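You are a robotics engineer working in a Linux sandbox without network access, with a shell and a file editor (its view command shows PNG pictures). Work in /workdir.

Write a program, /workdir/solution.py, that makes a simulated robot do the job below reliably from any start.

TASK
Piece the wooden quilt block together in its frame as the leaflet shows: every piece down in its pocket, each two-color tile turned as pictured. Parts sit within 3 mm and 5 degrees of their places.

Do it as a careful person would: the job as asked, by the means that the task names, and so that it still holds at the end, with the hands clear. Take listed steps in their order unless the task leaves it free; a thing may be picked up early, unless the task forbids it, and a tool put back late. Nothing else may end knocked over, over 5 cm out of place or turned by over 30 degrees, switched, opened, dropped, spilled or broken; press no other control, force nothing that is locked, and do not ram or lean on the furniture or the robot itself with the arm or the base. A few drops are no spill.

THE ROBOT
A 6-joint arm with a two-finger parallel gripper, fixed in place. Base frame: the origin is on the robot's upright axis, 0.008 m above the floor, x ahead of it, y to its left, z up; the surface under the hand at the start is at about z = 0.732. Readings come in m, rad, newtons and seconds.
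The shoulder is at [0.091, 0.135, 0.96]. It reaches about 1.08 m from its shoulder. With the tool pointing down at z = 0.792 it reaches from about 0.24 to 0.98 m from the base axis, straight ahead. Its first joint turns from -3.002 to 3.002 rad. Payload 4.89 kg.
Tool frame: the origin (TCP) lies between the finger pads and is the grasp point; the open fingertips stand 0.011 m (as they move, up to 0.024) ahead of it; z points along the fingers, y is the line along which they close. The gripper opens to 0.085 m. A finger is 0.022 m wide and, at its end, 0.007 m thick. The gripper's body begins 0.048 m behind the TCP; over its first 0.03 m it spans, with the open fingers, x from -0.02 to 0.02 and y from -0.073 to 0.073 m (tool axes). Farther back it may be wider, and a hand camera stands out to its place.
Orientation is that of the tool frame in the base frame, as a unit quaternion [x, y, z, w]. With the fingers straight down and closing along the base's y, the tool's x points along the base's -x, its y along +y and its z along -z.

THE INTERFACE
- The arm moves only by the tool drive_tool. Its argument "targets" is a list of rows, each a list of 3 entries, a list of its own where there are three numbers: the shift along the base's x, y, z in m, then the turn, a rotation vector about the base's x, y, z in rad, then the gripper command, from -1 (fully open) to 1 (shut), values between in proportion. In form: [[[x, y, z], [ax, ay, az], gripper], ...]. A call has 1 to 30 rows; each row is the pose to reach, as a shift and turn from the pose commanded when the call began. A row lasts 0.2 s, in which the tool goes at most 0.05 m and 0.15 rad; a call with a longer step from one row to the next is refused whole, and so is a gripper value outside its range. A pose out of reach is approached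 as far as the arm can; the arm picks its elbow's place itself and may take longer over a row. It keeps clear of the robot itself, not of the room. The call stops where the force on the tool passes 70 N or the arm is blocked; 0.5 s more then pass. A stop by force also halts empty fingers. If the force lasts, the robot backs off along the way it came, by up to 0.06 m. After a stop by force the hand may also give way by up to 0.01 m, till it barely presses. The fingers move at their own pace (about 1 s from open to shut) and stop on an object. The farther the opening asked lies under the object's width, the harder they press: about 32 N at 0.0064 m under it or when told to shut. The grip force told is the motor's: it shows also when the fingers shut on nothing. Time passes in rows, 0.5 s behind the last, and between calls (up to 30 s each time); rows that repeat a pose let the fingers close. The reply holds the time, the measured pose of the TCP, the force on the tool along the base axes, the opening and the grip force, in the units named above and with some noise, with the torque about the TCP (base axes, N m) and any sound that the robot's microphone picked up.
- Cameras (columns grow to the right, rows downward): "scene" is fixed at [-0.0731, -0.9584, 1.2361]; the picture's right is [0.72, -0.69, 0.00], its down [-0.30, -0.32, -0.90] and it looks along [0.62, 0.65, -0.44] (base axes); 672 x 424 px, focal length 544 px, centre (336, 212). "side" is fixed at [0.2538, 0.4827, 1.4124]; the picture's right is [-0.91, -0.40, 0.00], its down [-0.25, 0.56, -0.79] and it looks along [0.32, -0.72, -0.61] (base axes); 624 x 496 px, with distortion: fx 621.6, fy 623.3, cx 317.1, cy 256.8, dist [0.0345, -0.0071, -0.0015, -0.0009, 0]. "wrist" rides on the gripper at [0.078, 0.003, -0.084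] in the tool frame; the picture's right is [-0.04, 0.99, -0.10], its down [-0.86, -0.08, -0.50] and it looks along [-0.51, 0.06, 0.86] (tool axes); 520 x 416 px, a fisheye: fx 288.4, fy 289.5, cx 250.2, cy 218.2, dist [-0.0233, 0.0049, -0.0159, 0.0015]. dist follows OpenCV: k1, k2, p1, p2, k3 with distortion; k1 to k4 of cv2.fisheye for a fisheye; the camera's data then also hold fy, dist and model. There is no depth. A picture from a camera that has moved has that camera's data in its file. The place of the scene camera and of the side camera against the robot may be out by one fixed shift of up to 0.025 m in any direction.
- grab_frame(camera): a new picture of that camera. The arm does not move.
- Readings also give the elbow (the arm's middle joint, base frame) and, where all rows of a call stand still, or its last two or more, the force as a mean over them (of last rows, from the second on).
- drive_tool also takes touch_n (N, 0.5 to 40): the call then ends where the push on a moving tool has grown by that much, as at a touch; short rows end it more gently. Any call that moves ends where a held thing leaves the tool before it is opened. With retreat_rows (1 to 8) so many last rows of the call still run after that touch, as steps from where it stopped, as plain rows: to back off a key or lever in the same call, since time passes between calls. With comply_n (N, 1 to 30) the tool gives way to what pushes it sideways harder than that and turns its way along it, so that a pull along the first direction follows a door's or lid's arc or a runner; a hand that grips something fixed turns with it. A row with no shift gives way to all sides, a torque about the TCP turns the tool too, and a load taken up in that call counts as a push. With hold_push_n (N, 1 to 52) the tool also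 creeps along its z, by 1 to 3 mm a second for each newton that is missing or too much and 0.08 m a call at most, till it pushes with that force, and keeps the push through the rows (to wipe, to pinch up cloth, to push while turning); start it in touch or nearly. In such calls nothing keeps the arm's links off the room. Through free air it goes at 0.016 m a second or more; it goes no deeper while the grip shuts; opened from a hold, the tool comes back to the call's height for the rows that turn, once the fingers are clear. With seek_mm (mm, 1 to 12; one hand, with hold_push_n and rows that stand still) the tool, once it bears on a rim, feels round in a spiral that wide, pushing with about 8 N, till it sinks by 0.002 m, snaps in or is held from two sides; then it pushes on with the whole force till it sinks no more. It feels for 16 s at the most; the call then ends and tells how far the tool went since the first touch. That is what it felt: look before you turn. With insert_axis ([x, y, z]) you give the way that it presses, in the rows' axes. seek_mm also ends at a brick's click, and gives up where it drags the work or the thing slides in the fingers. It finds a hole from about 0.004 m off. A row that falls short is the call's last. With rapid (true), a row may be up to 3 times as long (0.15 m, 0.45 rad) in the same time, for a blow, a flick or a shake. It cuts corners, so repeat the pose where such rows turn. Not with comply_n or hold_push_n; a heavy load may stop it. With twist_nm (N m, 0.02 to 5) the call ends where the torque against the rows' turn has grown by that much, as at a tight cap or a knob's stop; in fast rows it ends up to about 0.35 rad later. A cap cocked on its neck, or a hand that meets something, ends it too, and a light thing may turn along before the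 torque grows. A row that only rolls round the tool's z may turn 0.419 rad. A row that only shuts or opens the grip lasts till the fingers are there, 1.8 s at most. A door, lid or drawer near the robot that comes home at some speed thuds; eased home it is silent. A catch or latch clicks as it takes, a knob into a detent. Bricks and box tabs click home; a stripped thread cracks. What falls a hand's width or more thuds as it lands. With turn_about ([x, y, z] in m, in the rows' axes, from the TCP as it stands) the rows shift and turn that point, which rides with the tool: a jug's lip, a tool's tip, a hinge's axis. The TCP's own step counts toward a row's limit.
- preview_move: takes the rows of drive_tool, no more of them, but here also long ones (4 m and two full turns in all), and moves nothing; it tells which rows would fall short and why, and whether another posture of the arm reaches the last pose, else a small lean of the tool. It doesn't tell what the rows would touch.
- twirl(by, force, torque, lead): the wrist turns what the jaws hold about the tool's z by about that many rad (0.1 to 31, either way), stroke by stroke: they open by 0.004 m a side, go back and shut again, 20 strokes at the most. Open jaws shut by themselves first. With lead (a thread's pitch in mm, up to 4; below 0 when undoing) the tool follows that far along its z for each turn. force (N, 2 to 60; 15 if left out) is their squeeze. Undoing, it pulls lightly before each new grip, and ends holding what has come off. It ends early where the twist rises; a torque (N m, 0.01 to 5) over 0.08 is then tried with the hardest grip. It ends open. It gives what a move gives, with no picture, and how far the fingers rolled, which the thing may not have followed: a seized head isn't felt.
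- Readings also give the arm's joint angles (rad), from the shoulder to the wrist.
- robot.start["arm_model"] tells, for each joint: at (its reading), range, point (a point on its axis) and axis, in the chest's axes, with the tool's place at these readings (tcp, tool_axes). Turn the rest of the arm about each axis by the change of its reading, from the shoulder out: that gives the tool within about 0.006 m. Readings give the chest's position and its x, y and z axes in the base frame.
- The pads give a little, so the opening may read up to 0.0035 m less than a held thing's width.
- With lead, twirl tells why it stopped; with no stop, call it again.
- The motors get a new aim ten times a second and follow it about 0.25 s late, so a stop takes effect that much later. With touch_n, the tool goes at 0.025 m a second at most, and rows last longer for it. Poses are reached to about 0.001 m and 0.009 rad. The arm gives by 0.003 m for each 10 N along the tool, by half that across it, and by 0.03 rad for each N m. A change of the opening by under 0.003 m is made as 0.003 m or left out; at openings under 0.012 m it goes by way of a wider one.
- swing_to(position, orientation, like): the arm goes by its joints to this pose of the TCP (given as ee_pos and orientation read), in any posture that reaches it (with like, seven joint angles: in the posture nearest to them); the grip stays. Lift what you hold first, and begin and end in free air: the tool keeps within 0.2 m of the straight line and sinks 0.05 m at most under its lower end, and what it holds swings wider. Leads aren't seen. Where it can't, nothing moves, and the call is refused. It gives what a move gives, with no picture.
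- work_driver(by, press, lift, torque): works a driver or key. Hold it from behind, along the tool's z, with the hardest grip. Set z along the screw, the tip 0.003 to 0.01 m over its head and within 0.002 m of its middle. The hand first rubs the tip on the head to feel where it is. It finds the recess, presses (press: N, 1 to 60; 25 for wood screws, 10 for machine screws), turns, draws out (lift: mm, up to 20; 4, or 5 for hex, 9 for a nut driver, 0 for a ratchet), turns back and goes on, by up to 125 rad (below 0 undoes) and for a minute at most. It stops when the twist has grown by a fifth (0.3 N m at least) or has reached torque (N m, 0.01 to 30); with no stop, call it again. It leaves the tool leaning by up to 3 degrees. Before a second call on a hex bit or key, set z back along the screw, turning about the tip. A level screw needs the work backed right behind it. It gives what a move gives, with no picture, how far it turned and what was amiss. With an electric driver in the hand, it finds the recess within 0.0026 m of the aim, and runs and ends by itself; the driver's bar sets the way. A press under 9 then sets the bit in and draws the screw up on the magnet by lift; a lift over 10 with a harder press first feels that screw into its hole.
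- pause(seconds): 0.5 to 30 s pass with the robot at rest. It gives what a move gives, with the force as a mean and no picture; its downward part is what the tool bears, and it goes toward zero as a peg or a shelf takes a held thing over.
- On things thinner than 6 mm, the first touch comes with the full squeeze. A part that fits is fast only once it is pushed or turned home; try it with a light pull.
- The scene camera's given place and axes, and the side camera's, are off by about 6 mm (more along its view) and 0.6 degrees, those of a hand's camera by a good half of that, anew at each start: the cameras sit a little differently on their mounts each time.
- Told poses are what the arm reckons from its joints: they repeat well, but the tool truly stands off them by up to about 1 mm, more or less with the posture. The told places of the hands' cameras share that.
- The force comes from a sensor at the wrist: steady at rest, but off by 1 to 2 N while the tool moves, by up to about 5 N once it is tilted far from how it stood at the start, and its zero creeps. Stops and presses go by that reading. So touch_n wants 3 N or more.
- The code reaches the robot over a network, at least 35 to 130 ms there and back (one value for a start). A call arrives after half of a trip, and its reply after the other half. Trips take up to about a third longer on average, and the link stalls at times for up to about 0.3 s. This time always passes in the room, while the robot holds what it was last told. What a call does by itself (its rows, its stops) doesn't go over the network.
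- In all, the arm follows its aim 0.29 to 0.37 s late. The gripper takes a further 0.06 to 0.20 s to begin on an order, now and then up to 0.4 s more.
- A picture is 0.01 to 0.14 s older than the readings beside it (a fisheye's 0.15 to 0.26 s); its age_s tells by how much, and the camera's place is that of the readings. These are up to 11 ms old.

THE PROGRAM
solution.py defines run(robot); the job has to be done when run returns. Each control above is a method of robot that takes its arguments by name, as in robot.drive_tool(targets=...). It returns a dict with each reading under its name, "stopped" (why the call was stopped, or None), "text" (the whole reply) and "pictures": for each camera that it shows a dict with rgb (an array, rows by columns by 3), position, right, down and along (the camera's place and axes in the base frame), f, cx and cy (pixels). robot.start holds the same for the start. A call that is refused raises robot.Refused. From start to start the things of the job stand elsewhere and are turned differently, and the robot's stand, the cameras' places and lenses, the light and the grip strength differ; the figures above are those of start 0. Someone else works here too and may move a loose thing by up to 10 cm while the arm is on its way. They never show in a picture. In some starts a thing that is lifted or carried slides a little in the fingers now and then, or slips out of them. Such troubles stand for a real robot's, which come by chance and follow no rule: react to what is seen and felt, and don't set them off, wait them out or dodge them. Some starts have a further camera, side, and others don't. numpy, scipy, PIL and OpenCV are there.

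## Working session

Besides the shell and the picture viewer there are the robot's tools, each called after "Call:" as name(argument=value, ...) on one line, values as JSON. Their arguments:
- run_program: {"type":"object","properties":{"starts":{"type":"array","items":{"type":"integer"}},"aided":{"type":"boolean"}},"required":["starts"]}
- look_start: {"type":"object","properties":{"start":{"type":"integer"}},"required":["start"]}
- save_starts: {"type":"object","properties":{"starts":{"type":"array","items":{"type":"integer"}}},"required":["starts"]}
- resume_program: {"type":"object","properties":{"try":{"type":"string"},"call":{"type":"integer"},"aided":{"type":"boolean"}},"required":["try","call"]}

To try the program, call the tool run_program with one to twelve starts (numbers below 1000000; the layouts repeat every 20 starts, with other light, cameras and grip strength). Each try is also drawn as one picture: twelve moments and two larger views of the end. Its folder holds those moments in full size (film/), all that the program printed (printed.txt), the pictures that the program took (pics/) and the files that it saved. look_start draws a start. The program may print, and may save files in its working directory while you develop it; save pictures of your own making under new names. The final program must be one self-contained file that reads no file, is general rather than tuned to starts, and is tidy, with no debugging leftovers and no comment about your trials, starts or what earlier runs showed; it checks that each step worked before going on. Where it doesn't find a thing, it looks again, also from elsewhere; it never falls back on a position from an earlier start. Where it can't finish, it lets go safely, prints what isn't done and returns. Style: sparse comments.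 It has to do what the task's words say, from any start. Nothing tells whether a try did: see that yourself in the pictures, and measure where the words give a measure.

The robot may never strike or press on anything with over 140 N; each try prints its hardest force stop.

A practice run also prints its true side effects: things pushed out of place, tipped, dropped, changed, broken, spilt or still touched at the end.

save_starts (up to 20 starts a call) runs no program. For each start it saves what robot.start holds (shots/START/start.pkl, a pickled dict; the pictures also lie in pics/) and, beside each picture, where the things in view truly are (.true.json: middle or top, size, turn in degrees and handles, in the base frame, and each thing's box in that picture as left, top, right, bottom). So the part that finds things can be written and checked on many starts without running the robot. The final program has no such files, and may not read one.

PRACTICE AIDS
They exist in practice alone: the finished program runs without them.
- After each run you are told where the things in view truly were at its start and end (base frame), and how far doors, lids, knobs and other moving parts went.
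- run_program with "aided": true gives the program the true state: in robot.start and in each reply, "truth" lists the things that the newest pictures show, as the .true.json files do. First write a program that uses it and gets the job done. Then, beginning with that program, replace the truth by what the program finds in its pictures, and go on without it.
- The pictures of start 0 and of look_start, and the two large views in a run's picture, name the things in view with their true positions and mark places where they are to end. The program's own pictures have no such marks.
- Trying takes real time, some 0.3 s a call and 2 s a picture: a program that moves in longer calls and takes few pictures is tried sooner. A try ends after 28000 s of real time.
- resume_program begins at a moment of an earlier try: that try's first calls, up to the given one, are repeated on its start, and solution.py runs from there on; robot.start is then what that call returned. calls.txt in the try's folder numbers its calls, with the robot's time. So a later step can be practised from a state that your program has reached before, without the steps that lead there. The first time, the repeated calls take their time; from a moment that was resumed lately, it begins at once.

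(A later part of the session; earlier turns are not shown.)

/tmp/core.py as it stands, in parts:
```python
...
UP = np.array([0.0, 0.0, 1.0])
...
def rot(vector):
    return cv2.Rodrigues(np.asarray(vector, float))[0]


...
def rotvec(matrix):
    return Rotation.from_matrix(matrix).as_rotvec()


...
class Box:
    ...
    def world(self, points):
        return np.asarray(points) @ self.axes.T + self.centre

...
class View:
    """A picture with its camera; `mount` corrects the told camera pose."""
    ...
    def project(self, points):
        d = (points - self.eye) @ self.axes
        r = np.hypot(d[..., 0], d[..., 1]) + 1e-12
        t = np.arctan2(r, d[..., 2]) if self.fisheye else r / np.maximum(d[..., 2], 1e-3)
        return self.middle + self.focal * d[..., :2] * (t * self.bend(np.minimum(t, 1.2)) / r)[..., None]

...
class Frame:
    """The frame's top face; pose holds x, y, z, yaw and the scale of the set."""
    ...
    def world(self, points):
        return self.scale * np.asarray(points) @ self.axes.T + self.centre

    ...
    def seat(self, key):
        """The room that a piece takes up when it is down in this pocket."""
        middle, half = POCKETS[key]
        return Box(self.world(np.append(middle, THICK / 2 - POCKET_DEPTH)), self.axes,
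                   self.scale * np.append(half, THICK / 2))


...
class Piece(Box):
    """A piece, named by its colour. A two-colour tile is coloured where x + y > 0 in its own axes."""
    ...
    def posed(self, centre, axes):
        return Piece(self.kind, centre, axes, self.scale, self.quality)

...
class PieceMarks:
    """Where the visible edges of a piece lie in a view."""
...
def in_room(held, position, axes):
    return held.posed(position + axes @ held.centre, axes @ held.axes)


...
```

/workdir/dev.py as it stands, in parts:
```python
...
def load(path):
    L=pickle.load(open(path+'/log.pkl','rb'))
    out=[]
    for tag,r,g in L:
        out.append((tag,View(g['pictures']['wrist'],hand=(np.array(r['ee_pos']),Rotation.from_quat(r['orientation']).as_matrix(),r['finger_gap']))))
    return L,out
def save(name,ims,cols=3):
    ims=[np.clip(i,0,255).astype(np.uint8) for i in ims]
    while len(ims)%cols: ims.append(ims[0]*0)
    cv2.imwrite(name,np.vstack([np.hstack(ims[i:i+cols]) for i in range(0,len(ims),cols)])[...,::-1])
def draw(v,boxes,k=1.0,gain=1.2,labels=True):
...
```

```bash
cd /workdir && cat > t8.py <<'E'
from dev import *
L,C=pickle.load(open('runs/005_start1/log.pkl','rb'))
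print(C[20][2].keys()); print(C[20][2]['text'])
prev=None
for n,k,o in C[12:75]:
    if prev is not None:
        t=k['targets'][-1]
        goal=np.array(prev['ee_pos'])+t[0]
        R=rot(t[1])@Rotation.from_quat(prev['orientation']).as_matrix()
        e=1000*(np.array(o['ee_pos'])-goal); er=np.degrees(rotvec(Rotation.from_quat(o['orientation']).as_matrix()@R.T))
        print(n,len(k['targets']),k.get('touch_n'),'shift',np.round(1000*np.array(t[0]),1),'err',np.round(e,2),np.round(er,2),'dt %.1f'%(o['clock']-prev['clock']),o['force'],'S' if o['stopped'] else '')
    prev=o
E
python t8.py
```

```text
dict_keys(['stopped', 'text', 'clock', 'ee_pos', 'orientation', 'force', 'mean force', 'ft_torque', 'finger_gap', 'gripper_force', 'joint angles', 'elbow', "joints allow a turn about the tool's z of", 'chest position', 'chest axes'])
clock: 69.6
ee_pos: [0.5821, -0.0003, 0.8337]
orientation: [-0.271, 0.963, 0.003, 0.004]
force: [0.2, 0.0, -0.5]
mean force: [-0.25, 0.05, -0.09]
ft_torque: [-0.01, 0.03, -0.03]
finger_gap: 0.0424
gripper_force: 38.3
joint angles: [-0.265, 0.326, 0.0, 2.066, 2.396, 1.562, -0.812]
elbow: [0.1929, -0.0289, 1.363]
joints allow a turn about the tool's z of: [3.84, -2.094]
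chest position: [0.0, -0.0001, 0.96]
chest axes: [[1.0, 0.0, 0.0], [0.0, 1.0, 0.0], [0.0, 0.0, 1.0]]
27 6 None shift [-13.3 140.9   0.6] err [-0.27  0.28  0.49] [-0.11  0.    0.  ] dt 2.5 [0.1, -0.6, -0.3] 
29 7 None shift [  47.4 -196.1  -95.5] err [ 0.1  -0.64 -0.41] [ 0.11  0.03 -0.24] dt 2.6 [0.2, 0.5, 0.3] 
31 3 None shift [ -0.4  -0.7 -12.8] err [-0.32  0.3   0.66] [-0.25 -0.22  0.25] dt 2.0 [0.3, 0.1, 0.1] 
32 11 6 shift [  0.5   0.5 -32.7] err [ 0.01 -0.26 -0.45] [0.01 0.1  0.03] dt 2.9 [0.0, -0.4, 1.1] 
34 5 6 shift [ -0.1   0.8 -11.5] err [0.16 0.47 0.18] [ 0.34 -0.03  0.09] dt 1.8 [-0.6, 0.2, 0.7] 
35 8 5 shift [ -0.   -0.3 -16.2] err [-0.08  0.36  0.07] [ 0.    0.35 -0.41] dt 2.3 [-0.1, -0.3, 0.4] 
36 3 None shift [0. 0. 0.] err [0.1 0.  0.2] [-0.3 -0.2 -0. ] dt 2.0 [-0.4, 0.3, 3.8] 
37 4 None shift [-0.4 -0.5 62.8] err [-0.42 -0.3  -0.21] [ 0. -0.  0.] dt 1.5 [0.2, 0.0, -0.5] 
38 7 None shift [   5.6 -167.    -8.6] err [ 0.19 -0.1  -0.5 ] [0.18 0.05 0.21] dt 2.1 [0.1, 0.7, 0.0] 
40 3 None shift [ -1.7   0.5 -14.2] err [-0.05 -0.2   0.67] [ 0.   -0.37 -0.17] dt 1.4 [0.0, -0.4, 0.1] 
41 7 5 shift [  0.1   0.2 -17.7] err [ 0.15 -0.2  -0.53] [0.13 0.43 0.3 ] dt 2.1 [-0.3, 0.1, 0.8] 
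43 10 4 shift [-0.4  0.2 -9.5] err [ 0.46 -0.19  0.39] [-0.25  0.06 -0.31] dt 2.9 [0.2, 0.0, 1.0] 
45 3 None shift [0. 0. 0.] err [-0.5  0.5 -0.1] [ 0.22 -0.24  0.01] dt 1.6 [-0.2, 0.1, 0.5] 
46 4 None shift [-2.3  0.4 50.8] err [-0.07  0.02 -0.27] [-0. -0. -0.] dt 1.5 [0.0, -0.3, -0.5] 
48 11 None shift [-23.4 379.5  10.3] err [ 0.04  0.23 -0.22] [-0.06 -0.15  0.05] dt 3.1 [0.3, 0.0, 0.1] 
50 3 None shift [ -2.1  -0.9 -13.6] err [ 0.43 -0.61  0.67] [-0.23  0.2   0.1 ] dt 1.4 [0.2, 0.4, 0.4] 
51 11 6 shift [  0.5   0.9 -32.6] err [-0.45 -0.26  0.05] [ 0.17 -0.11  0.1 ] dt 2.9 [0.2, 0.0, 0.9] 
53 6 6 shift [  1.4   0.2 -12.8] err [ 0.42  0.79 -0.09] [ 0.24 -0.1  -0.3 ] dt 2.1 [0.3, 0.1, 1.2] 
54 8 5 shift [ -0.1  -0.5 -15.9] err [ 0.1   0.58 -0.6 ] [-0.11  0.36  0.11] dt 2.3 [0.1, -0.2, 0.4] 
55 3 None shift [0. 0. 0.] err [0.  0.  0.2] [0. 0. 0.] dt 1.9 [-0.1, 0.0, 0.5] 
56 4 None shift [-0.9 -1.1 64.9] err [-0.41 -0.95  0.08] [ 0.1  -0.21 -0.  ] dt 1.5 [0.3, 0.3, -0.9] 
57 11 None shift [  84.9 -381.7   -9.6] err [-0.06  0.43 -0.13] [-0.11  0.04  0.04] dt 2.9 [0.0, 0.2, -0.5] 
59 3 None shift [ -1.3  -0.5 -15.7] err [ 0.31 -0.72  0.47] [-0.2  -0.13 -0.1 ] dt 1.5 [0.0, 0.3, 0.1] 
60 7 5 shift [ -0.3   0.7 -17.5] err [ 0.41  0.78 -0.93] [ 0.26  0.2  -0.09] dt 2.3 [-0.5, 0.0, 0.8] 
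62 3 5 shift [-0.1 -1.   0.3] err [-0.36 -0.12  0.56] [-0.06  0.21  0.45] dt 1.4 [-0.2, 0.0, 0.0] 
64 3 5 shift [ 0.3  0.4 -0.7] err [-0.14 -0.53 -0.34] [-0.16 -0.45  0.  ] dt 1.5 [-0.5, 0.0, 0.4] 
66 3 5 shift [0.5 0.5 0.2] err [ 0.23  0.02 -0.49] [ 0.12  0.07 -0.31] dt 1.4 [-0.3, 0.0, 0.1] 
68 11 4 shift [-0.3 -0.1 -9.8] err [0.12 0.21 0.67] [-0.01  0.27 -0.16] dt 3.0 [0.1, -0.2, 1.8] 
70 3 None shift [0. 0. 0.] err [0. 0. 0.] [0. 0. 0.] dt 1.8 [-0.2, 0.2, 0.8] 
71 4 None shift [-2.5  0.1 52.7] err [-0.27  0.13 -0.02] [ 0.11 -0.    0.  ] dt 1.5 [0.2, 0.3, -0.3] 
73 8 None shift [ 59.  251.4   9.8] err [-0.04  0.22 -0.21] [ 0.06 -0.22  0.25] dt 2.5 [-0.5, -0.3, 0.5] 
75 3 None shift [ -5.7   0.2 -12.7] err [ 0.2  -0.54  0.43] [-0.04  0.31 -0.06] dt 1.5 [0.1, 0.0, 0.5] 
76 11 6 shift [  0.7   0.8 -32.4] err [-0.42 -0.26 -0.09] [ 0.19 -0.1  -0.05] dt 3.0 [0.2, -0.3, 0.9] 
78 6 6 shift [  1.9   0.5 -11.9] err [-0.08  0.57 -0.27] [-0.37 -0.14 -0.13] dt 2.0 [0.2, -0.1, 0.4] 
79 8 5 shift [  0.1  -0.5 -15.7] err [0.62 0.09 0.13] [ 0.01  0.2  -0.13] dt 2.3 [0.1, 0.1, 0.3] 
80 3 None shift [0. 0. 0.] err [0.  0.  0.2] [ 0.14 -0.08  0.47] dt 1.7 [-0.1, -0.2, 0.3] 
81 4 None shift [ 0.1 -0.5 62.6] err [-0.73 -0.12 -0.21] [0. 0. 0.] dt 1.5 [0.4, 0.4, -1.1] 
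82 10 None shift [-111.1 -305.7   -8.5] err [0.17 0.03 0.54] [-0.08 -0.14 -0.08] dt 2.8 [0.1, 0.4, -0.2] 
84 3 None shift [ -1.2   0.7 -13.8] err [ 0.23 -0.16  0.03] [ 0.06 -0.02 -0.2 ] dt 1.4 [0.1, 0.0, 0.7] 
85 7 5 shift [ -0.2   0.2 -17. ] err [ 0.43  0.04 -0.47] [0.06 0.1  0.26] dt 2.1 [0.0, -0.2, 1.0] 
87 3 5 shift [-0.4 -0.  -0.5] err [0.22 0.33 0.19] [-0.4  -0.14 -0.26] dt 1.4 [0.2, 0.1, 0.4] 
89 11 4 shift [ -0.2  -0.3 -10.2] err [ 0.14 -0.02 -0.21] [ 0.29  0.02 -0.15] dt 3.0 [0.5, -0.2, 0.4] 
91 3 None shift [0. 0. 0.] err [-0.8 -0.8  0.2] [0. 0. 0.] dt 1.7 [-0.3, -0.6, 1.0] 
92 4 None shift [-1.6 -0.3 50.4] err [ 0.22  0.46 -0.19] [ 0. -0.  0.] dt 1.5 [0.2, 0.2, -0.6] 
94 9 None shift [ 45.2 289.1   9.9] err [-0.02  0.38  0.58] [0.25 0.21 0.51] dt 2.6 [0.2, -0.4, -0.3] 
96 3 None shift [ -1.5  -1.  -13.4] err [-0.19 -0.42 -0.29] [-0.12 -0.35 -0.35] dt 1.4 [0.0, 0.0, -0.1] 
97 10 6 shift [  0.9   0.8 -31.7] err [ 0.44 -0.09 -0.2 ] [-0.19  0.11  0.11] dt 2.7 [0.1, -0.2, 0.6] 
99 6 6 shift [  0.3   0.1 -12.3] err [-0.67  0.33  0.24] [ 0.01  0.27 -0.12] dt 2.1 [-0.2, -0.3, 1.1] 
100 8 5 shift [  0.9  -0.1 -16.2] err [ 0.07 -0.    0.04] [ 0.08 -0.2   0.22] dt 2.3 [0.1, 0.0, 1.0] 
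101 3 None shift [0. 0. 0.] err [ 0.  -0.1  0.2] [0. 0. 0.] dt 1.9 [0.2, -0.1, 0.8] 
102 4 None shift [-1.2 -1.  63.1] err [ 0.44  0.22 -0.22] [ 0. -0.  0.] dt 1.5 [-0.3, -0.1, -0.1] 
103 6 None shift [ -36.4 -175.9   -8.6] err [ 0.11 -0.45 -0.08] [ 0.12  0.18 -0.  ] dt 2.0 [0.2, -0.1, 0.1] 
105 3 None shift [ -0.4   0.  -15.7] err [-0.55  0.95  0.2 ] [-0.29  0.09 -0.12] dt 1.5 [-0.1, 0.0, 0.6] 
106 7 5 shift [  0.5  -1.  -17.2] err [ 0.15 -0.25  0.1 ] [ 0.16 -0.38 -0.11] dt 2.1 [-0.3, -0.6, 0.3] 
108 3 5 shift [-0.5  0.5 -0. ] err [ 0.56 -0.46  0.14] [ 0.1  -0.04  0.05] dt 1.4 [-0.3, -0.4, 0.3] 
110 3 5 shift [-0.5  0.5 -0.1] err [ 0.23  0.28 -0.11] [ 0.05 -0.11  0.06] dt 1.4 [0.0, -0.4, 0.0] 
112 11 4 shift [  0.1  -0.3 -10. ] err [-0.2  -0.1   0.93] [ 0.02 -0.08  0.18] dt 2.9 [0.1, -0.8, 1.1] S
114 3 None shift [0. 0. 0.] err [0.  0.5 0.1] [ 0.    0.   -0.11] dt 1.6 [-0.5, 1.7, 1.0] 
115 4 None shift [-2.2 -0.3 50.5] err [ 0.14 -0.26 -0.44] [ 0. -0.  0.] dt 1.5 [-0.6, -0.2, -0.6] 
117 11 None shift [-166.7  -27.1   10.1] err [-0.15 -0.25 -0.15] [ 0.01 -0.26 -0.02] dt 3.0 [0.3, -0.2, 0.2] 
119 3 None shift [  0.7   3.8 -14. ] err [-0.46  0.66  0.54] [-0.21  0.14  0.38] dt 1.6 [0.0, -0.1, 0.5] 
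120 11 6 shift [  0.5  -0.7 -32.5] err [ 0.64 -0.24  0.14] [ 0.21 -0.14 -0.13] dt 2.9 [-0.7, -0.3, 0.6] 
```

```bash
cd /workdir && cat > t8.py <<'E'
from dev import *
L,C=pickle.load(open('runs/005_start1/log.pkl','rb'))
s=pickle.load(open('shots/1/start.pkl','rb'))
P=np.array(s['ee_pos']); R=Rotation.from_quat(s['orientation']).as_matrix()
prev=s
for n,k,o in C[:110]:
    t=k['targets'][-1]
    P=P+t[0]; R=rot(t[1])@R
    Rm=Rotation.from_quat(o['orientation']).as_matrix()
    e=1000*(np.array(o['ee_pos'])-P); er=np.degrees(rotvec(Rm@R.T))
    print(n,len(k['targets']),k.get('touch_n'),'shift',np.round(1000*np.array(t[0]),1),'err',np.round(e,2),np.round(er,2),'dq',np.round(1000*(np.array(o['joint angles'])-prev['joint angles']))[[0,1,3,4,5,6]].astype(int),'S' if o['stopped'] else '')
    if o['stopped']: P=np.array(o['ee_pos']);R=Rm; print(o['stopped'])
    prev=o
E
python t8.py; python -c "
import pickle;s=pickle.load(open('/workdir/shots/1/start.pkl','rb'));print(s['arm_model'])"
```

```text
1 7 None shift [160.1 123.5   0. ] err [ 0.1  0.2 -0.2] [0.   0.11 0.  ] dq [ 502  187 -150   36    0  502] 
3 6 None shift [  48.4  -13.  -160.5] err [-0.02 -0.63  0.3 ] [-0.11  0.   -0.14] dq [ 35 295 142 442  -2  95] 
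5 14 None shift [ 35.7   0.1 -48.6] err [ 0.31 -0.03  0.11] [ 0.1   0.28 -0.03] dq [   42   155   -56    89     3 -1363] 
7 14 None shift [  7.4 -41.1   0.2] err [ 0.31 -0.03 -0.37] [-0.2  -0.16 -0.01] dq [-195  105 -185 -346 -317 1162] 
9 6 None shift [  2.3  39.9 -34.5] err [-0.05 -0.17  0.24] [-0.08  0.07  0.2 ] dq [200 -26 185 428 314 243] 
11 6 None shift [ 2.6 40.1 34.4] err [ 0.14 -0.04  1.05] [ 0.3  -0.02 -0.1 ] dq [243 -35  49 125 399 226] 
13 14 None shift [-12.4 -39.5  -0.8] err [ 0.36 -0.25  0.36] [0.05 0.03 0.  ] dq [-251  -44  -48 -202 -397 1166] 
15 15 None shift [ -4.8 -18.1 117.2] err [-0.04 -0.02  0.35] [ 0.03 -0.12 -0.27] dq [ -239  -284   360   635  -456 -1508] 
17 5 None shift [  25.3 -101.6  -50. ] err [-0.15 -0.6  -0.16] [ 0.03 -0.25 -0.05] dq [-117  253 -159   39  -63 -122] 
19 4 None shift [-28.8  22.1  70.5] err [ 0.19  0.23 -0.07] [0.05 0.2  0.16] dq [ -18 -231   32 -217   -2  -21] 
21 8 None shift [ -47.4 -138.6  -40.1] err [-0.05 -0.04  0.32] [ 0.13 -0.03  0.1 ] dq [  -3  262 -536 -754  515 -181] 
23 8 None shift [ 12.4 240.   19.6] err [-0.01 -0.01  0.21] [ 0.13 -0.03  0.1 ] dq [ 337 -269  286   14    6  337] 
25 7 None shift [ 11.1 219.7 -19.9] err [ 0.42 -0.09 -0.4 ] [ 0.02 -0.03  0.1 ] dq [436  -3  65  60   0 438] 
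27 6 None shift [-13.3 140.9   0.6] err [0.14 0.19 0.09] [-0.1  -0.03  0.1 ] dq [291  49 -60 -11   0 291] 
29 7 None shift [  47.4 -196.1  -95.5] err [ 0.24 -0.45 -0.32] [ 0.04 -0.05 -0.14] dq [-387  171   86  258   -4 -944] 
31 3 None shift [ -0.4  -0.7 -12.8] err [-0.07 -0.15  0.34] [-0.21 -0.27  0.1 ] dq [-12  19  19  42 -21 -19] 
32 11 6 shift [  0.5   0.5 -32.7] err [-0.06 -0.41 -0.11] [-0.2  -0.17  0.13] dq [ 0 70 16 81 -3  5] 
34 5 6 shift [ -0.1   0.8 -11.5] err [0.1  0.06 0.07] [ 0.15 -0.19  0.23] dq [ 3 24 10 40  5  3] 
35 8 5 shift [ -0.   -0.3 -16.2] err [0.02 0.42 0.14] [ 0.15  0.16 -0.18] dq [ 4 37  2 33  7 13] 
36 3 None shift [0. 0. 0.] err [0.12 0.42 0.34] [-0.15 -0.04 -0.18] dq [1 0 2 7 5 1] 
37 4 None shift [-0.4 -0.5 62.8] err [-0.3   0.12  0.13] [-0.15 -0.04 -0.18] dq [  -1 -135  -34 -168    0    0] 
38 7 None shift [   5.6 -167.    -8.6] err [-0.11  0.02 -0.37] [0.02 0.1  0.03] dq [-285   81  -94  -22   12  315] 
40 3 None shift [ -1.7   0.5 -14.2] err [-0.16 -0.18  0.3 ] [ 0.02 -0.27 -0.13] dq [-12  10  54 111 -24  -4] 
41 7 5 shift [  0.1   0.2 -17.7] err [-0.01 -0.38 -0.23] [0.15 0.16 0.16] dq [ 2 39  0 30  5 -5] 
43 10 4 shift [-0.4  0.2 -9.5] err [ 0.45 -0.57  0.17] [-0.09  0.22 -0.15] dq [ 1 19 11 37  4  9] 
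45 3 None shift [0. 0. 0.] err [-0.05 -0.07  0.07] [ 0.13 -0.01 -0.14] dq [-1 -2  3  3 -6 -2] 
46 4 None shift [-2.3  0.4 50.8] err [-0.12 -0.05 -0.2 ] [ 0.13 -0.01 -0.14] dq [  -2 -106  -21 -127   -1   -2] 
48 11 None shift [-23.4 379.5  10.3] err [-0.08  0.18 -0.42] [ 0.03 -0.06 -0.1 ] dq [ 717  -18  -26  -82   19 -218] 
50 3 None shift [ -2.1  -0.9 -13.6] err [ 0.35 -0.43  0.25] [-0.2   0.14 -0.  ] dq [ -3  14  35  71  -2 -14] 
51 11 6 shift [  0.5   0.9 -32.6] err [-0.1  -0.68  0.3 ] [-0.03  0.03  0.1 ] dq [-2 65 25 98 -3  0] 
53 6 6 shift [  1.4   0.2 -12.8] err [0.32 0.11 0.2 ] [ 0.21 -0.07 -0.2 ] dq [ -5  29  -2  19 -16  -5] 
54 8 5 shift [ -0.1  -0.5 -15.9] err [ 0.42  0.69 -0.39] [ 0.1   0.29 -0.09] dq [ 2 37 -2 26  5 -7] 
55 3 None shift [0. 0. 0.] err [ 0.42  0.69 -0.19] [ 0.1   0.29 -0.09] dq [0 0 0 0 0 0] 
56 4 None shift [-0.9 -1.1 64.9] err [ 0.01 -0.27 -0.11] [ 0.2   0.08 -0.09] dq [  -4 -136  -28 -160    0   -4] 
57 11 None shift [  84.9 -381.7   -9.6] err [-0.05  0.17 -0.24] [ 0.08 -0.08 -0.06] dq [-647  146 -215  -94   18  292] 
59 3 None shift [ -1.3  -0.5 -15.7] err [ 0.26 -0.55  0.23] [-0.12 -0.21 -0.15] dq [-11  13  49 101 -20 -11] 
60 7 5 shift [ -0.3   0.7 -17.5] err [ 0.67  0.24 -0.69] [ 0.14 -0.01 -0.24] dq [ 0 35  4 28 -3  2] 
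62 3 5 shift [-0.1 -1.   0.3] err [ 0.31  0.11 -0.13] [0.08 0.21 0.21] dq [  0  -4   5  10   3 -10] 
64 3 5 shift [ 0.3  0.4 -0.7] err [ 0.17 -0.42 -0.47] [-0.08 -0.24  0.22] dq [-2  0 10 23 -5  8] 
66 3 5 shift [0.5 0.5 0.2] err [ 0.4  -0.39 -0.97] [ 0.03 -0.17 -0.09] dq [  0   2  -6 -11  -2   7] 
68 11 4 shift [-0.3 -0.1 -9.8] err [ 0.51 -0.18 -0.3 ] [ 0.02  0.1  -0.25] dq [ 2 17  5 21  2  2] 
70 3 None shift [0. 0. 0.] err [ 0.51 -0.18 -0.3 ] [ 0.02  0.1  -0.25] dq [0 0 0 0 0 0] 
71 4 None shift [-2.5  0.1 52.7] err [ 0.25 -0.05 -0.31] [ 0.14  0.1  -0.25] dq [  -3  -99  -21 -118    0   -4] 
73 8 None shift [ 59.  251.4   9.8] err [ 0.21  0.16 -0.52] [ 0.11 -0.07 -0.01] dq [ 436   71 -166 -129   23 -141] 
75 3 None shift [ -5.7   0.2 -12.7] err [ 0.4  -0.37 -0.09] [ 0.07  0.24 -0.06] dq [-4  4 44 62 -5  5] 
76 11 6 shift [  0.7   0.8 -32.4] err [-0.02 -0.63 -0.18] [ 0.26  0.13 -0.12] dq [-1 50 22 81 -7  0] 
78 6 6 shift [  1.9   0.5 -11.9] err [-0.1  -0.06 -0.44] [-0.12 -0.   -0.25] dq [  7  30 -24 -20  12   0] 
79 8 5 shift [  0.1  -0.5 -15.7] err [ 0.52  0.03 -0.31] [-0.11  0.2  -0.38] dq [-4 30  0 23 -7 -3] 
80 3 None shift [0. 0. 0.] err [ 0.52  0.03 -0.11] [0.03 0.11 0.1 ] dq [ 0  0  0  0  0 -7] 
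81 4 None shift [ 0.1 -0.5 62.6] err [-0.21 -0.09 -0.32] [0.03 0.11 0.1 ] dq [  -2 -103  -30 -133    0   -2] 
82 10 None shift [-111.1 -305.7   -8.5] err [-0.04 -0.05  0.22] [ 0.01 -0.06  0.02] dq [-555 -117  227  114    5   18] 
84 3 None shift [ -1.2   0.7 -13.8] err [ 0.2  -0.21  0.25] [ 0.07 -0.08 -0.18] dq [ -5  17  32  68 -14  -7] 
85 7 5 shift [ -0.2   0.2 -17. ] err [ 0.63 -0.16 -0.22] [0.13 0.02 0.08] dq [ 0 33  8 42  0 -9] 
87 3 5 shift [-0.4 -0.  -0.5] err [ 0.85  0.16 -0.03] [-0.27 -0.12 -0.17] dq [ 0 -1  7 14  2 10] 
89 11 4 shift [ -0.2  -0.3 -10.2] err [ 1.    0.14 -0.23] [ 0.02 -0.1  -0.32] dq [ -5  21   2  17 -11  -5] 
91 3 None shift [0. 0. 0.] err [ 0.2  -0.66 -0.03] [ 0.02 -0.1  -0.32] dq [-2  0  0  0  0 -2] 
92 4 None shift [-1.6 -0.3 50.4] err [ 0.42 -0.19 -0.22] [ 0.02 -0.1  -0.32] dq [  -1 -100  -24 -124    0   -1] 
94 9 None shift [ 45.2 289.1   9.9] err [0.4  0.18 0.36] [0.24 0.1  0.19] dq [532  -3 -41 -68  21 672] 
96 3 None shift [ -1.5  -1.  -13.4] err [ 0.21 -0.24  0.07] [ 0.12 -0.25 -0.15] dq [-7 14 39 79 -8 10] 
97 10 6 shift [  0.9   0.8 -31.7] err [ 0.65 -0.32 -0.13] [-0.07 -0.14 -0.05] dq [ 2 62 10 64  0 -5] 
99 6 6 shift [  0.3   0.1 -12.3] err [-0.02  0.01  0.11] [-0.06  0.13 -0.17] dq [-2 25  2 21 -6 -2] 
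100 8 5 shift [  0.9  -0.1 -16.2] err [0.05 0.01 0.14] [ 0.02 -0.07  0.05] dq [ 0 33  9 48  0 -7] 
101 3 None shift [0. 0. 0.] err [ 0.05 -0.09  0.34] [ 0.02 -0.07  0.05] dq [0 0 0 0 0 0] 
102 4 None shift [-1.2 -1.  63.1] err [0.49 0.13 0.12] [ 0.02 -0.07  0.05] dq [  -2 -122  -32 -154    0   -2] 
103 6 None shift [ -36.4 -175.9   -8.6] err [ 0.6  -0.32  0.04] [0.15 0.11 0.05] dq [-328  -32   75   26   14 -473] 
105 3 None shift [ -0.4   0.  -15.7] err [0.05 0.63 0.24] [-0.14  0.2  -0.06] dq [ -5  21  41  96 -14   4] 
106 7 5 shift [  0.5  -1.  -17.2] err [0.21 0.38 0.34] [ 0.02 -0.19 -0.17] dq [-5 37  8 49 -8 -5] 
108 3 5 shift [-0.5  0.5 -0. ] err [ 0.77 -0.08  0.48] [ 0.11 -0.23 -0.12] dq [0 0 0 0 0 0] 
110 3 5 shift [-0.5  0.5 -0.1] err [0.99 0.2  0.37] [ 0.16 -0.34 -0.06] dq [ 0 -2  4  0  0  0] 
112 11 4 shift [  0.1  -0.3 -10. ] err [0.79 0.1  1.29] [ 0.19 -0.43  0.12] dq [ 0 21  3 24  0  0] S
stopped in row 11: the force on the tool changed by as much as was asked; the commanded pose now lies on the row's line, as far along as the tool got
114 3 None shift [0. 0. 0.] err [0.  0.5 0.1] [ 0.    0.   -0.11] dq [1 0 0 0 0 0] 
115 4 None shift [-2.2 -0.3 50.5] err [ 0.14  0.24 -0.34] [ 0.    0.   -0.11] dq [  -3 -108  -24 -131    1   -2] 
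117 11 None shift [-166.7  -27.1   10.1] err [-0.01 -0.01 -0.5 ] [ 0.01 -0.26 -0.14] dq [ -253  -330   375    13    21 -1332] 
119 3 None shift [  0.7   3.8 -14. ] err [-0.47  0.66  0.04] [-0.2  -0.11  0.24] dq [15 39 16 50  9 16] 
120 11 6 shift [  0.5  -0.7 -32.5] err [0.16 0.42 0.19] [ 0.01 -0.26  0.11] dq [ -5  99  28 128  -9   3] 
122 6 6 shift [ -0.6   0.7 -12. ] err [-0.01  0.47 -0.44] [-0.08  0.14  0.16] dq [12 44 10 61 20 14] 
123 8 5 shift [  0.2  -0.3 -15.4] err [ 0.07  0.56 -0.17] [0.16 0.19 0.21] dq [-5 50 12 63 -9 -7] 
124 3 None shift [0. 0. 0.] err [0.17 0.46 0.13] [ 0.01 -0.02  0.21] dq [0 0 2 8 0 2] 
125 4 None shift [-0.3  0.8 63.5] err [-0.41  0.32 -0.52] [ 0.01 -0.02  0.21] dq [   0 -207  -47 -254    0    0] 
126 22 None shift [110.8 -30.6  -7.9] err [0.47 0.25 0.03] [ 0.06 -0.    0.11] dq [ 101  260 -311  -67   -5 2737] 
127 2 None shift [-0.9  0.1 -0.6] err [ 0.15  0.08 -0.41] [ 0.14 -0.01  0.02] dq [-1  0  4  4  0 -2] 
129 3 None shift [  0.7   0.7 -15.1] err [ 0.04  0.52 -0.39] [ 0.11 -0.22 -0.15] dq [ 3 33  9 43  0  2] 
130 7 5 shift [  0.1  -0.4 -17. ] err [0.34 0.77 0.34] [-0.23  0.06 -0.31] dq [ 4 38  7 42  8  5] 
132 3 5 shift [-0.1 -0.6 -1. ] err [-0.12  0.4   0.2 ] [-0.14  0.   -0.01] dq [-13   2  -6 -14 -21 -23] 
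134 3 5 shift [0.3 0.3 0. ] err [-0.56  0.17  0.09] [-0.02 -0.29 -0.2 ] dq [0 0 2 0 0 9] 
136 11 4 shift [ 0.4  0.3 -9.9] err [0.   0.19 5.04] [-0.12 -0.23 -0.32] dq [ 6 14 -3  9  9  7] S
stopped in row 7: the force on the tool changed by as much as was asked; the commanded pose now lies on the row's line, as far along as the tool got
137 3 None shift [0.  0.  5.1] err [0.1  0.   0.14] [0. 0. 0.] dq [  0 -11  -2 -14   0   0] 
138 3 5 shift [-0.7 -0.  -0.1] err [0.76 0.03 0.29] [0.24 0.21 0.36] dq [-2  0 -5 -9 -2 -7] 
140 3 5 shift [-0.4  0.1  0.1] err [ 0.24 -0.05  0.03] [0.31 0.28 0.14] dq [ 0 -1  3  2  0  7] 
142 3 5 shift [ 0.6 -0.   0. ] err [-0.36 -0.04 -0.19] [0.21 0.09 0.29] dq [ 0  0  4  9  2 -5] 
144 3 5 shift [ 0.7 -0.2  0.3] err [0.05 0.21 0.24] [ 0.12 -0.27  0.46] dq [ 2  0 -4 -4  0  2] 
146 11 4 shift [ -0.7   0.1 -10.7] err [ 0.58 -0.12  5.57] [-0.02  0.04  0.13] dq [ 3 15 -5 -1  5 10] S
stopped in row 8: the force on the tool changed by as much as was asked; the commanded pose now lies on the row's line, as far along as the tool got
147 3 None shift [0.  0.  4.7] err [-0.3   0.1  -0.08] [ 0.16 -0.   -0.  ] dq [  0 -12  -2 -13   0   0] 
148 3 5 shift [-0.2  0.8  0.1] err [-0.61  0.26 -0.06] [0.11 0.38 0.24] dq [ 0  0  2  0  0 -7] 
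150 3 5 shift [ 0.5 -0.1  0.3] err [-1.01  0.08  0.4 ] [ 0.12 -0.05  0.46] dq [-3 -5  9 16 -5 -3] 
152 11 4 shift [  0.3  -0.1 -10.6] err [-0.59  0.45  6.2 ] [ 0.32 -0.31  0.18] dq [ 0 14 -6  0 -3  8] S
stopped in row 7: the force on the tool changed by as much as was asked; the commanded pose now lies on the row's line, as far along as the tool got
153 3 None shift [0.  0.  4.2] err [-0.3   0.2  -0.31] [0.01 0.16 0.08] dq [  0  -9  -1 -12   0   0] 
154 3 5 shift [-0.2 -1.8  0.3] err [-0.12 -0.52  0.7 ] [-0.11  0.4  -0.12] dq [ 0 -2 -6 -7  8  0] 
156 3 5 shift [-0.1  0.8 -0.8] err [0.22 0.03 0.23] [-0.42  0.15  0.19] dq [ 3  2  7 16  4 -5] 
158 3 5 shift [-0.2 -0.7  0.3] err [ 0.12 -0.69  0.07] [-0.3   0.24  0.02] dq [ -3   2  -7 -14  -4   5] 
160 3 5 shift [-0.1  0.8  0.2] err [-0.59 -0.71 -0.14] [-0.14  0.27 -0.13] dq [ 1 -2  2  1  0  0] 
162 11 4 shift [ 0.5  0.  -9.7] err [ 0.06 -0.75  4.95] [-0.13  0.18  0.1 ] dq [ 2 12  2 13  2 -7] S
stopped in row 8: the force on the tool changed by as much as was asked; the commanded pose now lies on the row's line, as far along as the tool got
163 3 None shift [0.  0.  4.9] err [-0.1   0.3   0.08] [ 0.08  0.08 -0.  ] dq [ -2 -12  -4 -14  -2   0] 
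164 3 5 shift [ 0.1  0.3 -0.1] err [-0.18 -0.02  0.17] [0.17 0.06 0.23] dq [2 0 0 0 0 0] 
166 3 5 shift [ 0.4  0.3 -0.2] err [-0.54 -0.32  0.35] [0.19 0.04 0.15] dq [-2  0  0  0  0  9] 
168 3 5 shift [ 0.4  0.3 -0.1] err [-0.34 -0.02  0.24] [ 0.2  -0.02  0.04] dq [ 4  2 -1  0  0  2] 
170 3 5 shift [-0.3 -0.4 -0. ] err [-0.04  0.38  0.24] [ 0.25 -0.11 -0.08] dq [0 0 0 0 0 0] 
172 11 4 shift [ -0.3  -0.4 -10. ] err [-0.19  0.06  5.29] [ 0.01  0.12 -0.18] dq [ 2 12  1 10  9  3] S
stopped in row 7: the force on the tool changed by as much as was asked; the commanded pose now lies on the row's line, as far along as the tool got
173 3 None shift [0. 0. 5.] err [0.   0.   0.15] [0. 0. 0.] dq [  0 -12  -3 -14   0   0] 
174 3 5 shift [-1.   0.4 -0.1] err [0.24 0.12 0.15] [ 0.08 -0.1  -0.1 ] dq [-4 -2  7  5 -9 -5] 
{'at': [-1.13603, -0.27419, 0.0, 2.03959, 1.76453, 1.57184, -1.13569], 'range': [[-2.96706, 2.96706], [-1.65806, 1.95477], [0.0, 0.0], [0.03491, 2.86234], [-1.15192, 4.76475], [-2.96706, 2.96706], [-3.05433, 3.05433]], 'point': [[0.06, 0.0, 0.0], [0.1852, 0.0581, 0.0], [0.1852, 0.0581, 0.0], [0.0179, 0.1073, 0.4091], [0.1799, -0.2415, 0.3334], [0.295, -0.188, 0.3334], [0.337, -0.2787, 0.2333]], 'axis': [[0.0, 0.0, 1.0], [0.907, 0.4212, 0.0], [0.0, 0.0, 0.0], [0.907, 0.4212, 0.0], [-0.907, -0.4212, 0.0], [-0.4212, 0.907, 0.0007], [-0.0012, 0.0002, -1.0]], 'slides': [False, False, False, False, False, False, False], 'tcp': [0.3369, -0.2786, 0.0912], 'tool_axes': [[-1.0, 0.0004, 0.0012], [0.0004, 1.0, 0.0002], [-0.0012, 0.0002, -1.0]]}
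```

```bash
cd /workdir && grep -n -B8 -A8 "left the tool" runs/005_start1/notes.txt | cut -c1-200; grep "seated\|gap\|exact" runs/005_start1/notes.txt | head -30 | cut -c1-150; python - <<'E'
from dev import *
L,C=pickle.load(open('runs/005_start1/log.pkl','rb'))
for n,k,o in C:
    if o['stopped'] and 'left' in o['stopped']:
        print(n,k,o['text'])
        N=n
for n,k,o in C:
    if N-3<n<N+3: print(n,o['ee_pos'],o['orientation'],o['force'],o['finger_gap'],o['gripper_force'])
E
```

```text
278- 379 c289 v104   insert (0, 0) False [ 0.179 -0.273 -0.803] [-0.1 -1.3  0.5]
279- 379 c290 v105   held [-0.308 -0.101  0.511] [ 0.017  1.037 -0.08 ] 0.89
280- 379 c290 v105   high -6.70
281- 382 c293 v106   frame [ 0.031 -0.221 -0.257 -0.631] 1.00
282- 382 c293 v106   seated (-1, 1) [ 0.28  0.21 -1.67] [-0.634  0.228 -0.038] 1.98 1.00
283- 387 c295 v107 pick green [0.427 0.088 0.75 ] 0.99 [ 0.361  0.473 -0.354] 1.00
284- 392 c298 v108   exact [-0.035  0.148 -0.11 ] z -0.78 tilt 1.15 1.00 yaw 47.54 risk 0.00 room 7.00
285- 398 c301 v108   gap 42.40 42.57 off [ 0.352 -0.233  0.351] [-0.2 -0.8  0.7]
286: 399 c302 v108     stop: stopped in row 4: the held thing left the tool; the commanded pose is now the measured one [] [0.5, -0.4, -0.3]
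287: 399 c302 v108 TROUBLE a move ended early (stopped in row 4: the held thing left the tool; the commanded pose is now the measured one)
288- 401 c303 v108     stop: None ['heard: thud'] [0.0, -0.4, -0.2]
289- 406 c307 v110 refind False 0.90 [ 0.588 -0.168  0.759 -0.051  0.967]
290- 408 c309 v111   frame [-0.197  0.43   0.267 -0.727] 0.95
291- 408 c309 v111   seated (-1, -1) [ 0.36 -0.33 -2.01] [-1.112  0.545 -0.102] 2.61 0.90
292- 408 c309 v111   seated (-1, 0) [-0.97   0.54  -0.065] [ 0.277  1.02  -0.017] 1.14 1.00
293- 408 c309 v111   seated (-1, 1) [ 0.513  0.6   -1.172] [0.194 0.347 0.228] 1.37 0.80
294- 408 c309 v111   seated (0, -1) [-0.02  0.04 -1.7 ] [ 0.022  0.066 -0.089] 1.74 1.00
295- 408 c309 v111   seated (0, 0) [-0.396 -0.378  0.107] [0.265 0.934 0.133] 0.59 1.00
  62 c33 v15   exact [ 0.014 -0.108  0.065] z -0.62 tilt 0.90 1.00 yaw 31.91 risk 0.00 room 7.00
  68 c36 v15   gap 42.40 42.57 off [0.023 0.359 0.274] [-0.4  0.3  3.8]
  81 c47 v19   seated (0, 0) [-0.881  0.31  -0.797] [ 0.342  0.323 -0.24 ] 1.04 1.00
  89 c52 v21   exact [ 0.174  0.294 -0.768] z -2.05 tilt 1.61 0.95 yaw 50.57 risk 0.00 room 7.00
  95 c55 v21   gap 42.40 42.57 off [ 0.101  0.58  -0.399] [-0.1  0.   0.5]
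 114 c72 v28   seated (1, 0) [-0.791  0.052 -0.671] [ 0.161  0.09  -0.186] 0.88 1.00
 121 c77 v30   exact [ 0.039  0.126 -0.04 ] z -0.48 tilt 0.29 0.98 yaw 29.49 risk 0.00 room 7.00
 127 c80 v30   gap 42.40 42.57 off [0.619 0.09  0.333] [-0.1 -0.2  0.3]
 142 c93 v35   seated (0, -1) [-0.981 -0.044 -0.706] [-0.184  0.51   0.129] 1.11 1.00
 149 c98 v37   exact [ 0.282 -0.037 -0.543] z -0.90 tilt 1.26 0.90 yaw -11.36 risk 0.00 room 7.00
 155 c101 v37   gap 42.80 42.57 off [ 0.072 -0.103  0.235] [ 0.2 -0.1  0.8]
 171 c116 v43   seated (0, 1) [-0.837  0.069 -0.393] [-0.182  0.04  -0.187] 0.92 1.00
 178 c121 v45   exact [ 0.104 -0.047  0.171] z -1.56 tilt 0.86 1.00 yaw 58.29 risk 0.00 room 7.00
 185 c124 v45   gap 42.80 42.57 off [ 0.184 -0.013  0.573] [-0.3 -0.5  0.8]
 245 c182 v67   seated (-1, 0) [-0.49 -0.04 -1.68] [-0.894 -0.036  0.076] 2.04 1.00
 254 c187 v69   exact [-0.029 -0.012 -0.035] z -1.71 tilt 1.27 0.98 yaw 49.84 risk 0.39 room 7.00
 260 c190 v69   gap 42.40 42.57 off [-0.259 -0.177  0.468] [-0.1 -0.1  0.6]
 302 c231 v85   seated (-1, -1) [-0.274  0.024 -0.676] [0.06  0.438 0.224] 0.85 1.00
 309 c236 v87   exact [-0.055  0.095  0.315] z -1.04 tilt 0.67 0.98 yaw 6.29 risk 0.00 room 7.00
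 315 c239 v87   gap 42.40 42.57 off [-0.631 -0.341 -0.408] [-0.5  0.3  0.5]
 348 c268 v97   seated (1, -1) [-0.17 -0.11 -1.62] [ 0.497 -0.145 -0.493] 1.85 1.00
 356 c273 v99   exact [-0.221  0.02   0.86 ] z -0.05 tilt 0.26 0.95 yaw 24.32 risk 0.00 room 7.00
 362 c276 v99   gap 42.40 42.57 off [ 0.125 -0.093 -0.297] [ 0.1 -0.5  0.9]
 382 c293 v106   seated (-1, 1) [ 0.28  0.21 -1.67] [-0.634  0.228 -0.038] 1.98 1.00
 392 c298 v108   exact [-0.035  0.148 -0.11 ] z -0.78 tilt 1.15 1.00 yaw 47.54 risk 0.00 room 7.00
 398 c301 v108   gap 42.40 42.57 off [ 0.352 -0.233  0.351] [-0.2 -0.8  0.7]
 408 c309 v111   seated (-1, -1) [ 0.36 -0.33 -2.01] [-1.112  0.545 -0.102] 2.61 0.90
 408 c309 v111   seated (-1, 0) [-0.97   0.54  -0.065] [ 0.277  1.02  -0.017] 1.14 1.00
 408 c309 v111   seated (-1, 1) [ 0.513  0.6   -1.172] [0.194 0.347 0.228] 1.37 0.80
 408 c309 v111   seated (0, -1) [-0.02  0.04 -1.7 ] [ 0.022  0.066 -0.089] 1.74 1.00
302 {'targets': [[[-0.0006125582939622842, 0.0001419495718151531, 0.03144330748873825], [2.2576377280315632e-13, 9.742533571358272e-13, 5.769874700367576e-17], 1.0], [[-0.0012251165879245685, 0.0002838991436303062, 0.06288661497747638], [2.2576377280315632e-13, 9.742533571358272e-13, 5.769874700367576e-17], 1.0], [[-0.0012251165879245685, 0.0002838991436303062, 0.06288661497747638], [2.2576377280315632e-13, 9.742533571358272e-13, 5.769874700367576e-17], 1.0], [[-0.0012251165879245685, 0.0002838991436303062, 0.06288661497747638], [2.2576377280315632e-13, 9.742533571358272e-13, 5.769874700367576e-17], 1.0]]} clock: 399.4
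ee_pos: [0.4259, 0.0889, 0.8347]
orientation: [-0.405, 0.914, -0.006, 0.008]
force: [0.5, -0.4, -0.3]
mean force: [-0.46, -0.42, 0.08]
ft_torque: [0.05, 0.06, -0.01]
finger_gap: 0.0212
gripper_force: 1.2
joint angles: [-0.124, 0.017, 0.0, 2.466, 2.503, 1.573, -0.958]
elbow: [0.068, 0.0061, 1.3848]
joints allow a turn about the tool's z of: [4.014, -2.094]
chest position: [0.0, -0.0001, 0.96]
chest axes: [[1.0, 0.0, 0.0], [0.0, 1.0, 0.0], [0.0, 0.0, 1.0]]
stopped in row 4: the held thing left the tool; the commanded pose is now the measured one
300 [0.4271, 0.0879, 0.7712] [-0.404, 0.915, -0.005, 0.008] [-0.3, -0.7, 0.3] 0.0564 0.1
301 [0.4271, 0.0879, 0.7713] [-0.404, 0.915, -0.006, 0.008] [-0.2, -0.8, 0.7] 0.0424 38.0
302 [0.4259, 0.0889, 0.8347] [-0.405, 0.914, -0.006, 0.008] [0.5, -0.4, -0.3] 0.0212 1.2
303 [0.4259, 0.0889, 0.8346] [-0.404, 0.915, -0.006, 0.008] [0.0, -0.4, -0.2] 0.0 31.1
304 [0.3956, 0.0895, 0.9194] [-0.002, 1.0, -0.003, 0.0] [-0.1, -0.5, -0.2] 0.0852 0.1
```

```bash
cd /workdir && cat >> dev.py <<'E'
def load2(path):
    L,C=pickle.load(open(path+'/log.pkl','rb'))
    return L,C
def view_of(e):
    v=View(e['pic'],e['mount'],e['hand']); v.rgb=v.rgb*e['gain']; return v
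def piece_of(t): return t and Piece(*t)
E
python - <<'E'
from dev import *
L,C=load2('runs/005_start1')
ims=[draw(view_of(L[i]),[piece_of(p) for p in L[i]['loose'] if p[0]=='green']) for i in (107,108,109)]
ims+=[draw(view_of(L[i]),[in_room(piece_of(L[i+1]['held']),*L[i]['hand'][:2])]) for i in (17,26,49)]
save('/tmp/a.png',ims)
print(L[107]['truth'][:3])
E
```

```text
[{'name': 'quilt frame', 'centre': [0.588, -0.167, 0.751], 'size': [0.24, 0.24, 0.018], 'yaw': -93.0, 'tilt': 0, 'foot_top_z': [0.742, 0.76]}, {'name': 'yellow middle tile', 'centre': [0.588, -0.168, 0.762], 'size': [0.043, 0.043, 0.018], 'yaw': -93.0, 'tilt': 0, 'foot_top_z': [0.753, 0.772]}, {'name': 'red and cream tile', 'centre': [0.584, -0.223, 0.762], 'size': [0.043, 0.043, 0.018], 'yaw': 177.0, 'tilt': 0, 'foot_top_z': [0.753, 0.772]}]
```

View /tmp/a.png

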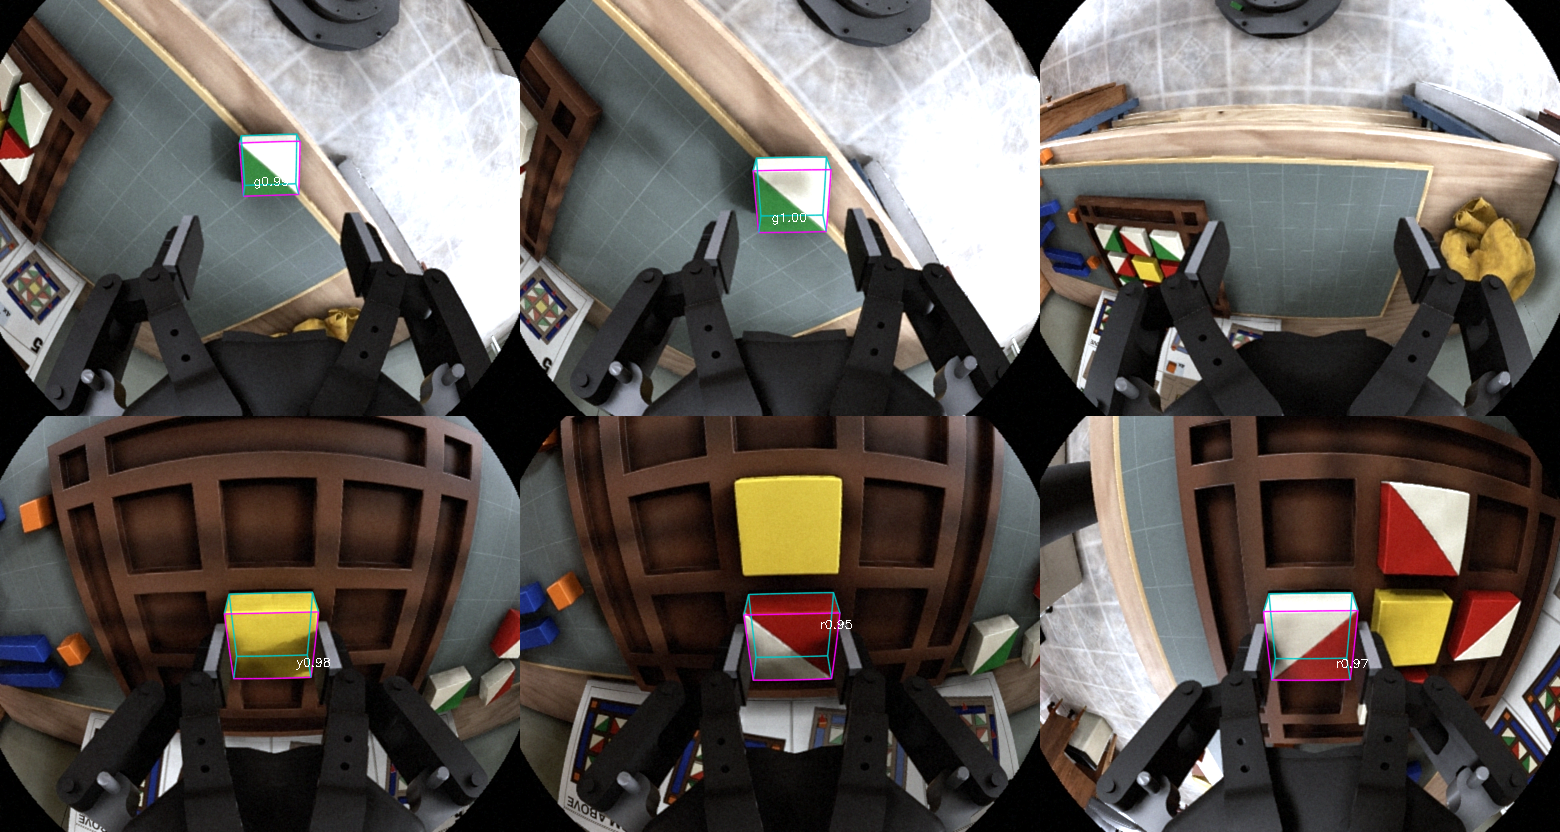

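```bash
cd /workdir && cat > t9.py <<'E'
from dev import *
L,C=load2('runs/005_start1')
first=None
ims=[]
for i,e in enumerate(L[:108]):
    if e['held'] is None: first=None; continue
    v=view_of(e); fr=Frame(e['frame'])
    if first is None:
        h=piece_of(e['held']); first=i
        # grasp-derived
        n=[c for c in C if c[1]['targets'][0][2]==1.0 and np.abs(c[1]['targets'][-1][0]).max()==0]
        # find closing call just before
        calls=[c for c in n if c[0]<=i+1+sum(1 for cc in C if cc[0]-C.index(cc)-1<=i)]
        o=calls[-1][2]; P=np.array(o['ee_pos']); R=Rotation.from_quat(o['orientation']).as_matrix()
        w=in_room(h,P,R)
        ax=np.round(h.axes); up=R.T@UP
        pitch=np.arctan2(-up[0],-up[2]); ax=rot([0,pitch,0])@ax
        c=w.centre.copy(); c[2]=0.7597-w.half[2]
        c=(c-P)@R; c[1]=0
        g=h.posed(c,ax)
    if i>first+1: continue
    p=in_room(g,*e['hand'][:2])
    m=PieceMarks(v,p,3,[fr.seat(k) for k in e['filled']])
    er=((v.project(p.world(m.points))-m.pixels)*m.normals).sum(-1)
    s=''
    rows=[]
    for k in np.unique(m.line):
        sel=(m.line==k)&(m.weight>0)
        if not sel.any(): continue
        pts=m.points[sel]; mid=np.where(np.ptp(pts,axis=0)<1e-6,np.sign(pts[0]),0) if sel.sum()>1 else np.round(pts[0]/p.half*.55)
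        rows.append((tuple(np.round(g.axes@mid).astype(int).tolist()),np.median(er[sel]),sel.sum(),m.crease[sel][0]))
    print(i,p.kind,' '.join('%s%s:%.2f(%d)'%(''.join('-0+'[a+1] for a in r[0]),'c' if r[3] else '',r[1],r[2]) for r in sorted(rows)))
    if i==first+1:
        im=draw(v,[p],4,1.0,False); c=np.int32(v.project(p.centre)*4); ims.append(im[c[1]-240:c[1]+240,c[0]-260:c[0]+260])
save('/tmp/a.png',ims[:6])
E
python t9.py
```

```text
16 yellow -0-:1.26(9) 0--:-0.18(3) 0+-:0.97(3) +-0:-0.06(3) +0-c:1.43(9) +0+:0.16(9) ++0:1.05(3)
17 yellow -0-:1.28(9) 0--:0.21(3) 0+-:0.80(3) +-0:0.00(3) +0-c:1.40(9) +0+:0.10(9) ++0:0.80(3)
22 red -0-:1.85(9) 0--:-0.19(3) 00-:-1.32(11) 0+-:-0.43(3) +-0:-1.09(3) +0-c:0.06(9) +0+:-0.72(9) ++0:0.31(3)
23 red -0-:1.45(9) 0--:0.02(3) 00-:-1.18(11) 0+-:0.49(3) +-0:-1.08(3) +0-c:0.49(9) +0+:-0.74(9) ++0:0.38(3)
31 red -0-:1.18(9) 0--:-0.28(2) 00-:1.24(11) 0+-:0.09(3) +-0:-0.14(3) +0-c:1.26(9) +0+:0.24(9) ++0:1.12(3)
32 red -0-:1.24(9) 0--:-0.02(2) 00-:1.16(11) 0+-:0.43(3) +-0:-0.06(3) +0-c:1.20(9) +0+:-0.01(9) ++0:0.74(3)
38 red -0-:1.42(9) 0--:0.10(3) 00-:-1.15(11) 0+-:0.09(3) +-0:-0.22(3) +0-c:0.19(9) +0+:-0.65(9) ++0:-0.35(3)
39 red -0-:0.92(9) 0--:-0.34(3) 00-:-0.98(11) 0+-:0.58(3) +-0:-0.43(3) +0-c:1.01(9) +0+:0.05(9) ++0:0.27(3)
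46 red -0-:1.22(9) 0--:0.14(2) 00-:1.51(11) 0+-:-0.60(3) +-0:0.02(3) +0-c:-0.40(9) +0+:-0.90(9) ++0:-0.14(3)
47 red -0-:1.08(9) 0--:0.07(2) 00-:1.50(11) 0+-:1.15(3) +-0:-0.00(3) +0-c:0.17(9) +0+:-0.75(9) ++0:0.07(3)
70 green -0-:2.13(9) 0--:-0.18(3) 00-:2.30(11) 0+-:0.48(3) +-0:-0.65(3) +0-c:-0.66(9) +0+:-1.53(9) ++0:-0.06(3)
71 green -0-:-0.28(9) 0--:-0.51(3) 00-:2.40(11) 0+-:0.64(3) +-0:-0.62(3) +0-c:-0.11(9) +0+:-1.17(9) ++0:0.50(3)
88 green -0-:1.72(9) 0--:0.65(3) 00-:1.30(11) 0+-:0.47(3) +-0:0.17(3) +0-c:-0.91(9) +0+:-0.37(9) ++0:0.76(3)
89 green -0-:1.49(9) 0--:0.03(3) 00-:1.70(11) 0+-:0.86(3) +-0:-0.32(3) +0-c:-0.96(9) +0+:-0.47(9) ++0:1.49(3)
100 green -0-:0.65(9) 0--:-0.26(3) 00-:0.97(11) 0+-:1.36(3) +-0:0.25(3) +0-c:0.64(9) +0+:-0.06(9) ++0:0.53(3)
101 green -0-:0.64(9) 0--:-0.60(3) 00-:1.11(11) 0+-:1.67(3) +-0:0.01(3) +0-c:1.13(9) +0+:0.18(9) ++0:1.16(3)
```

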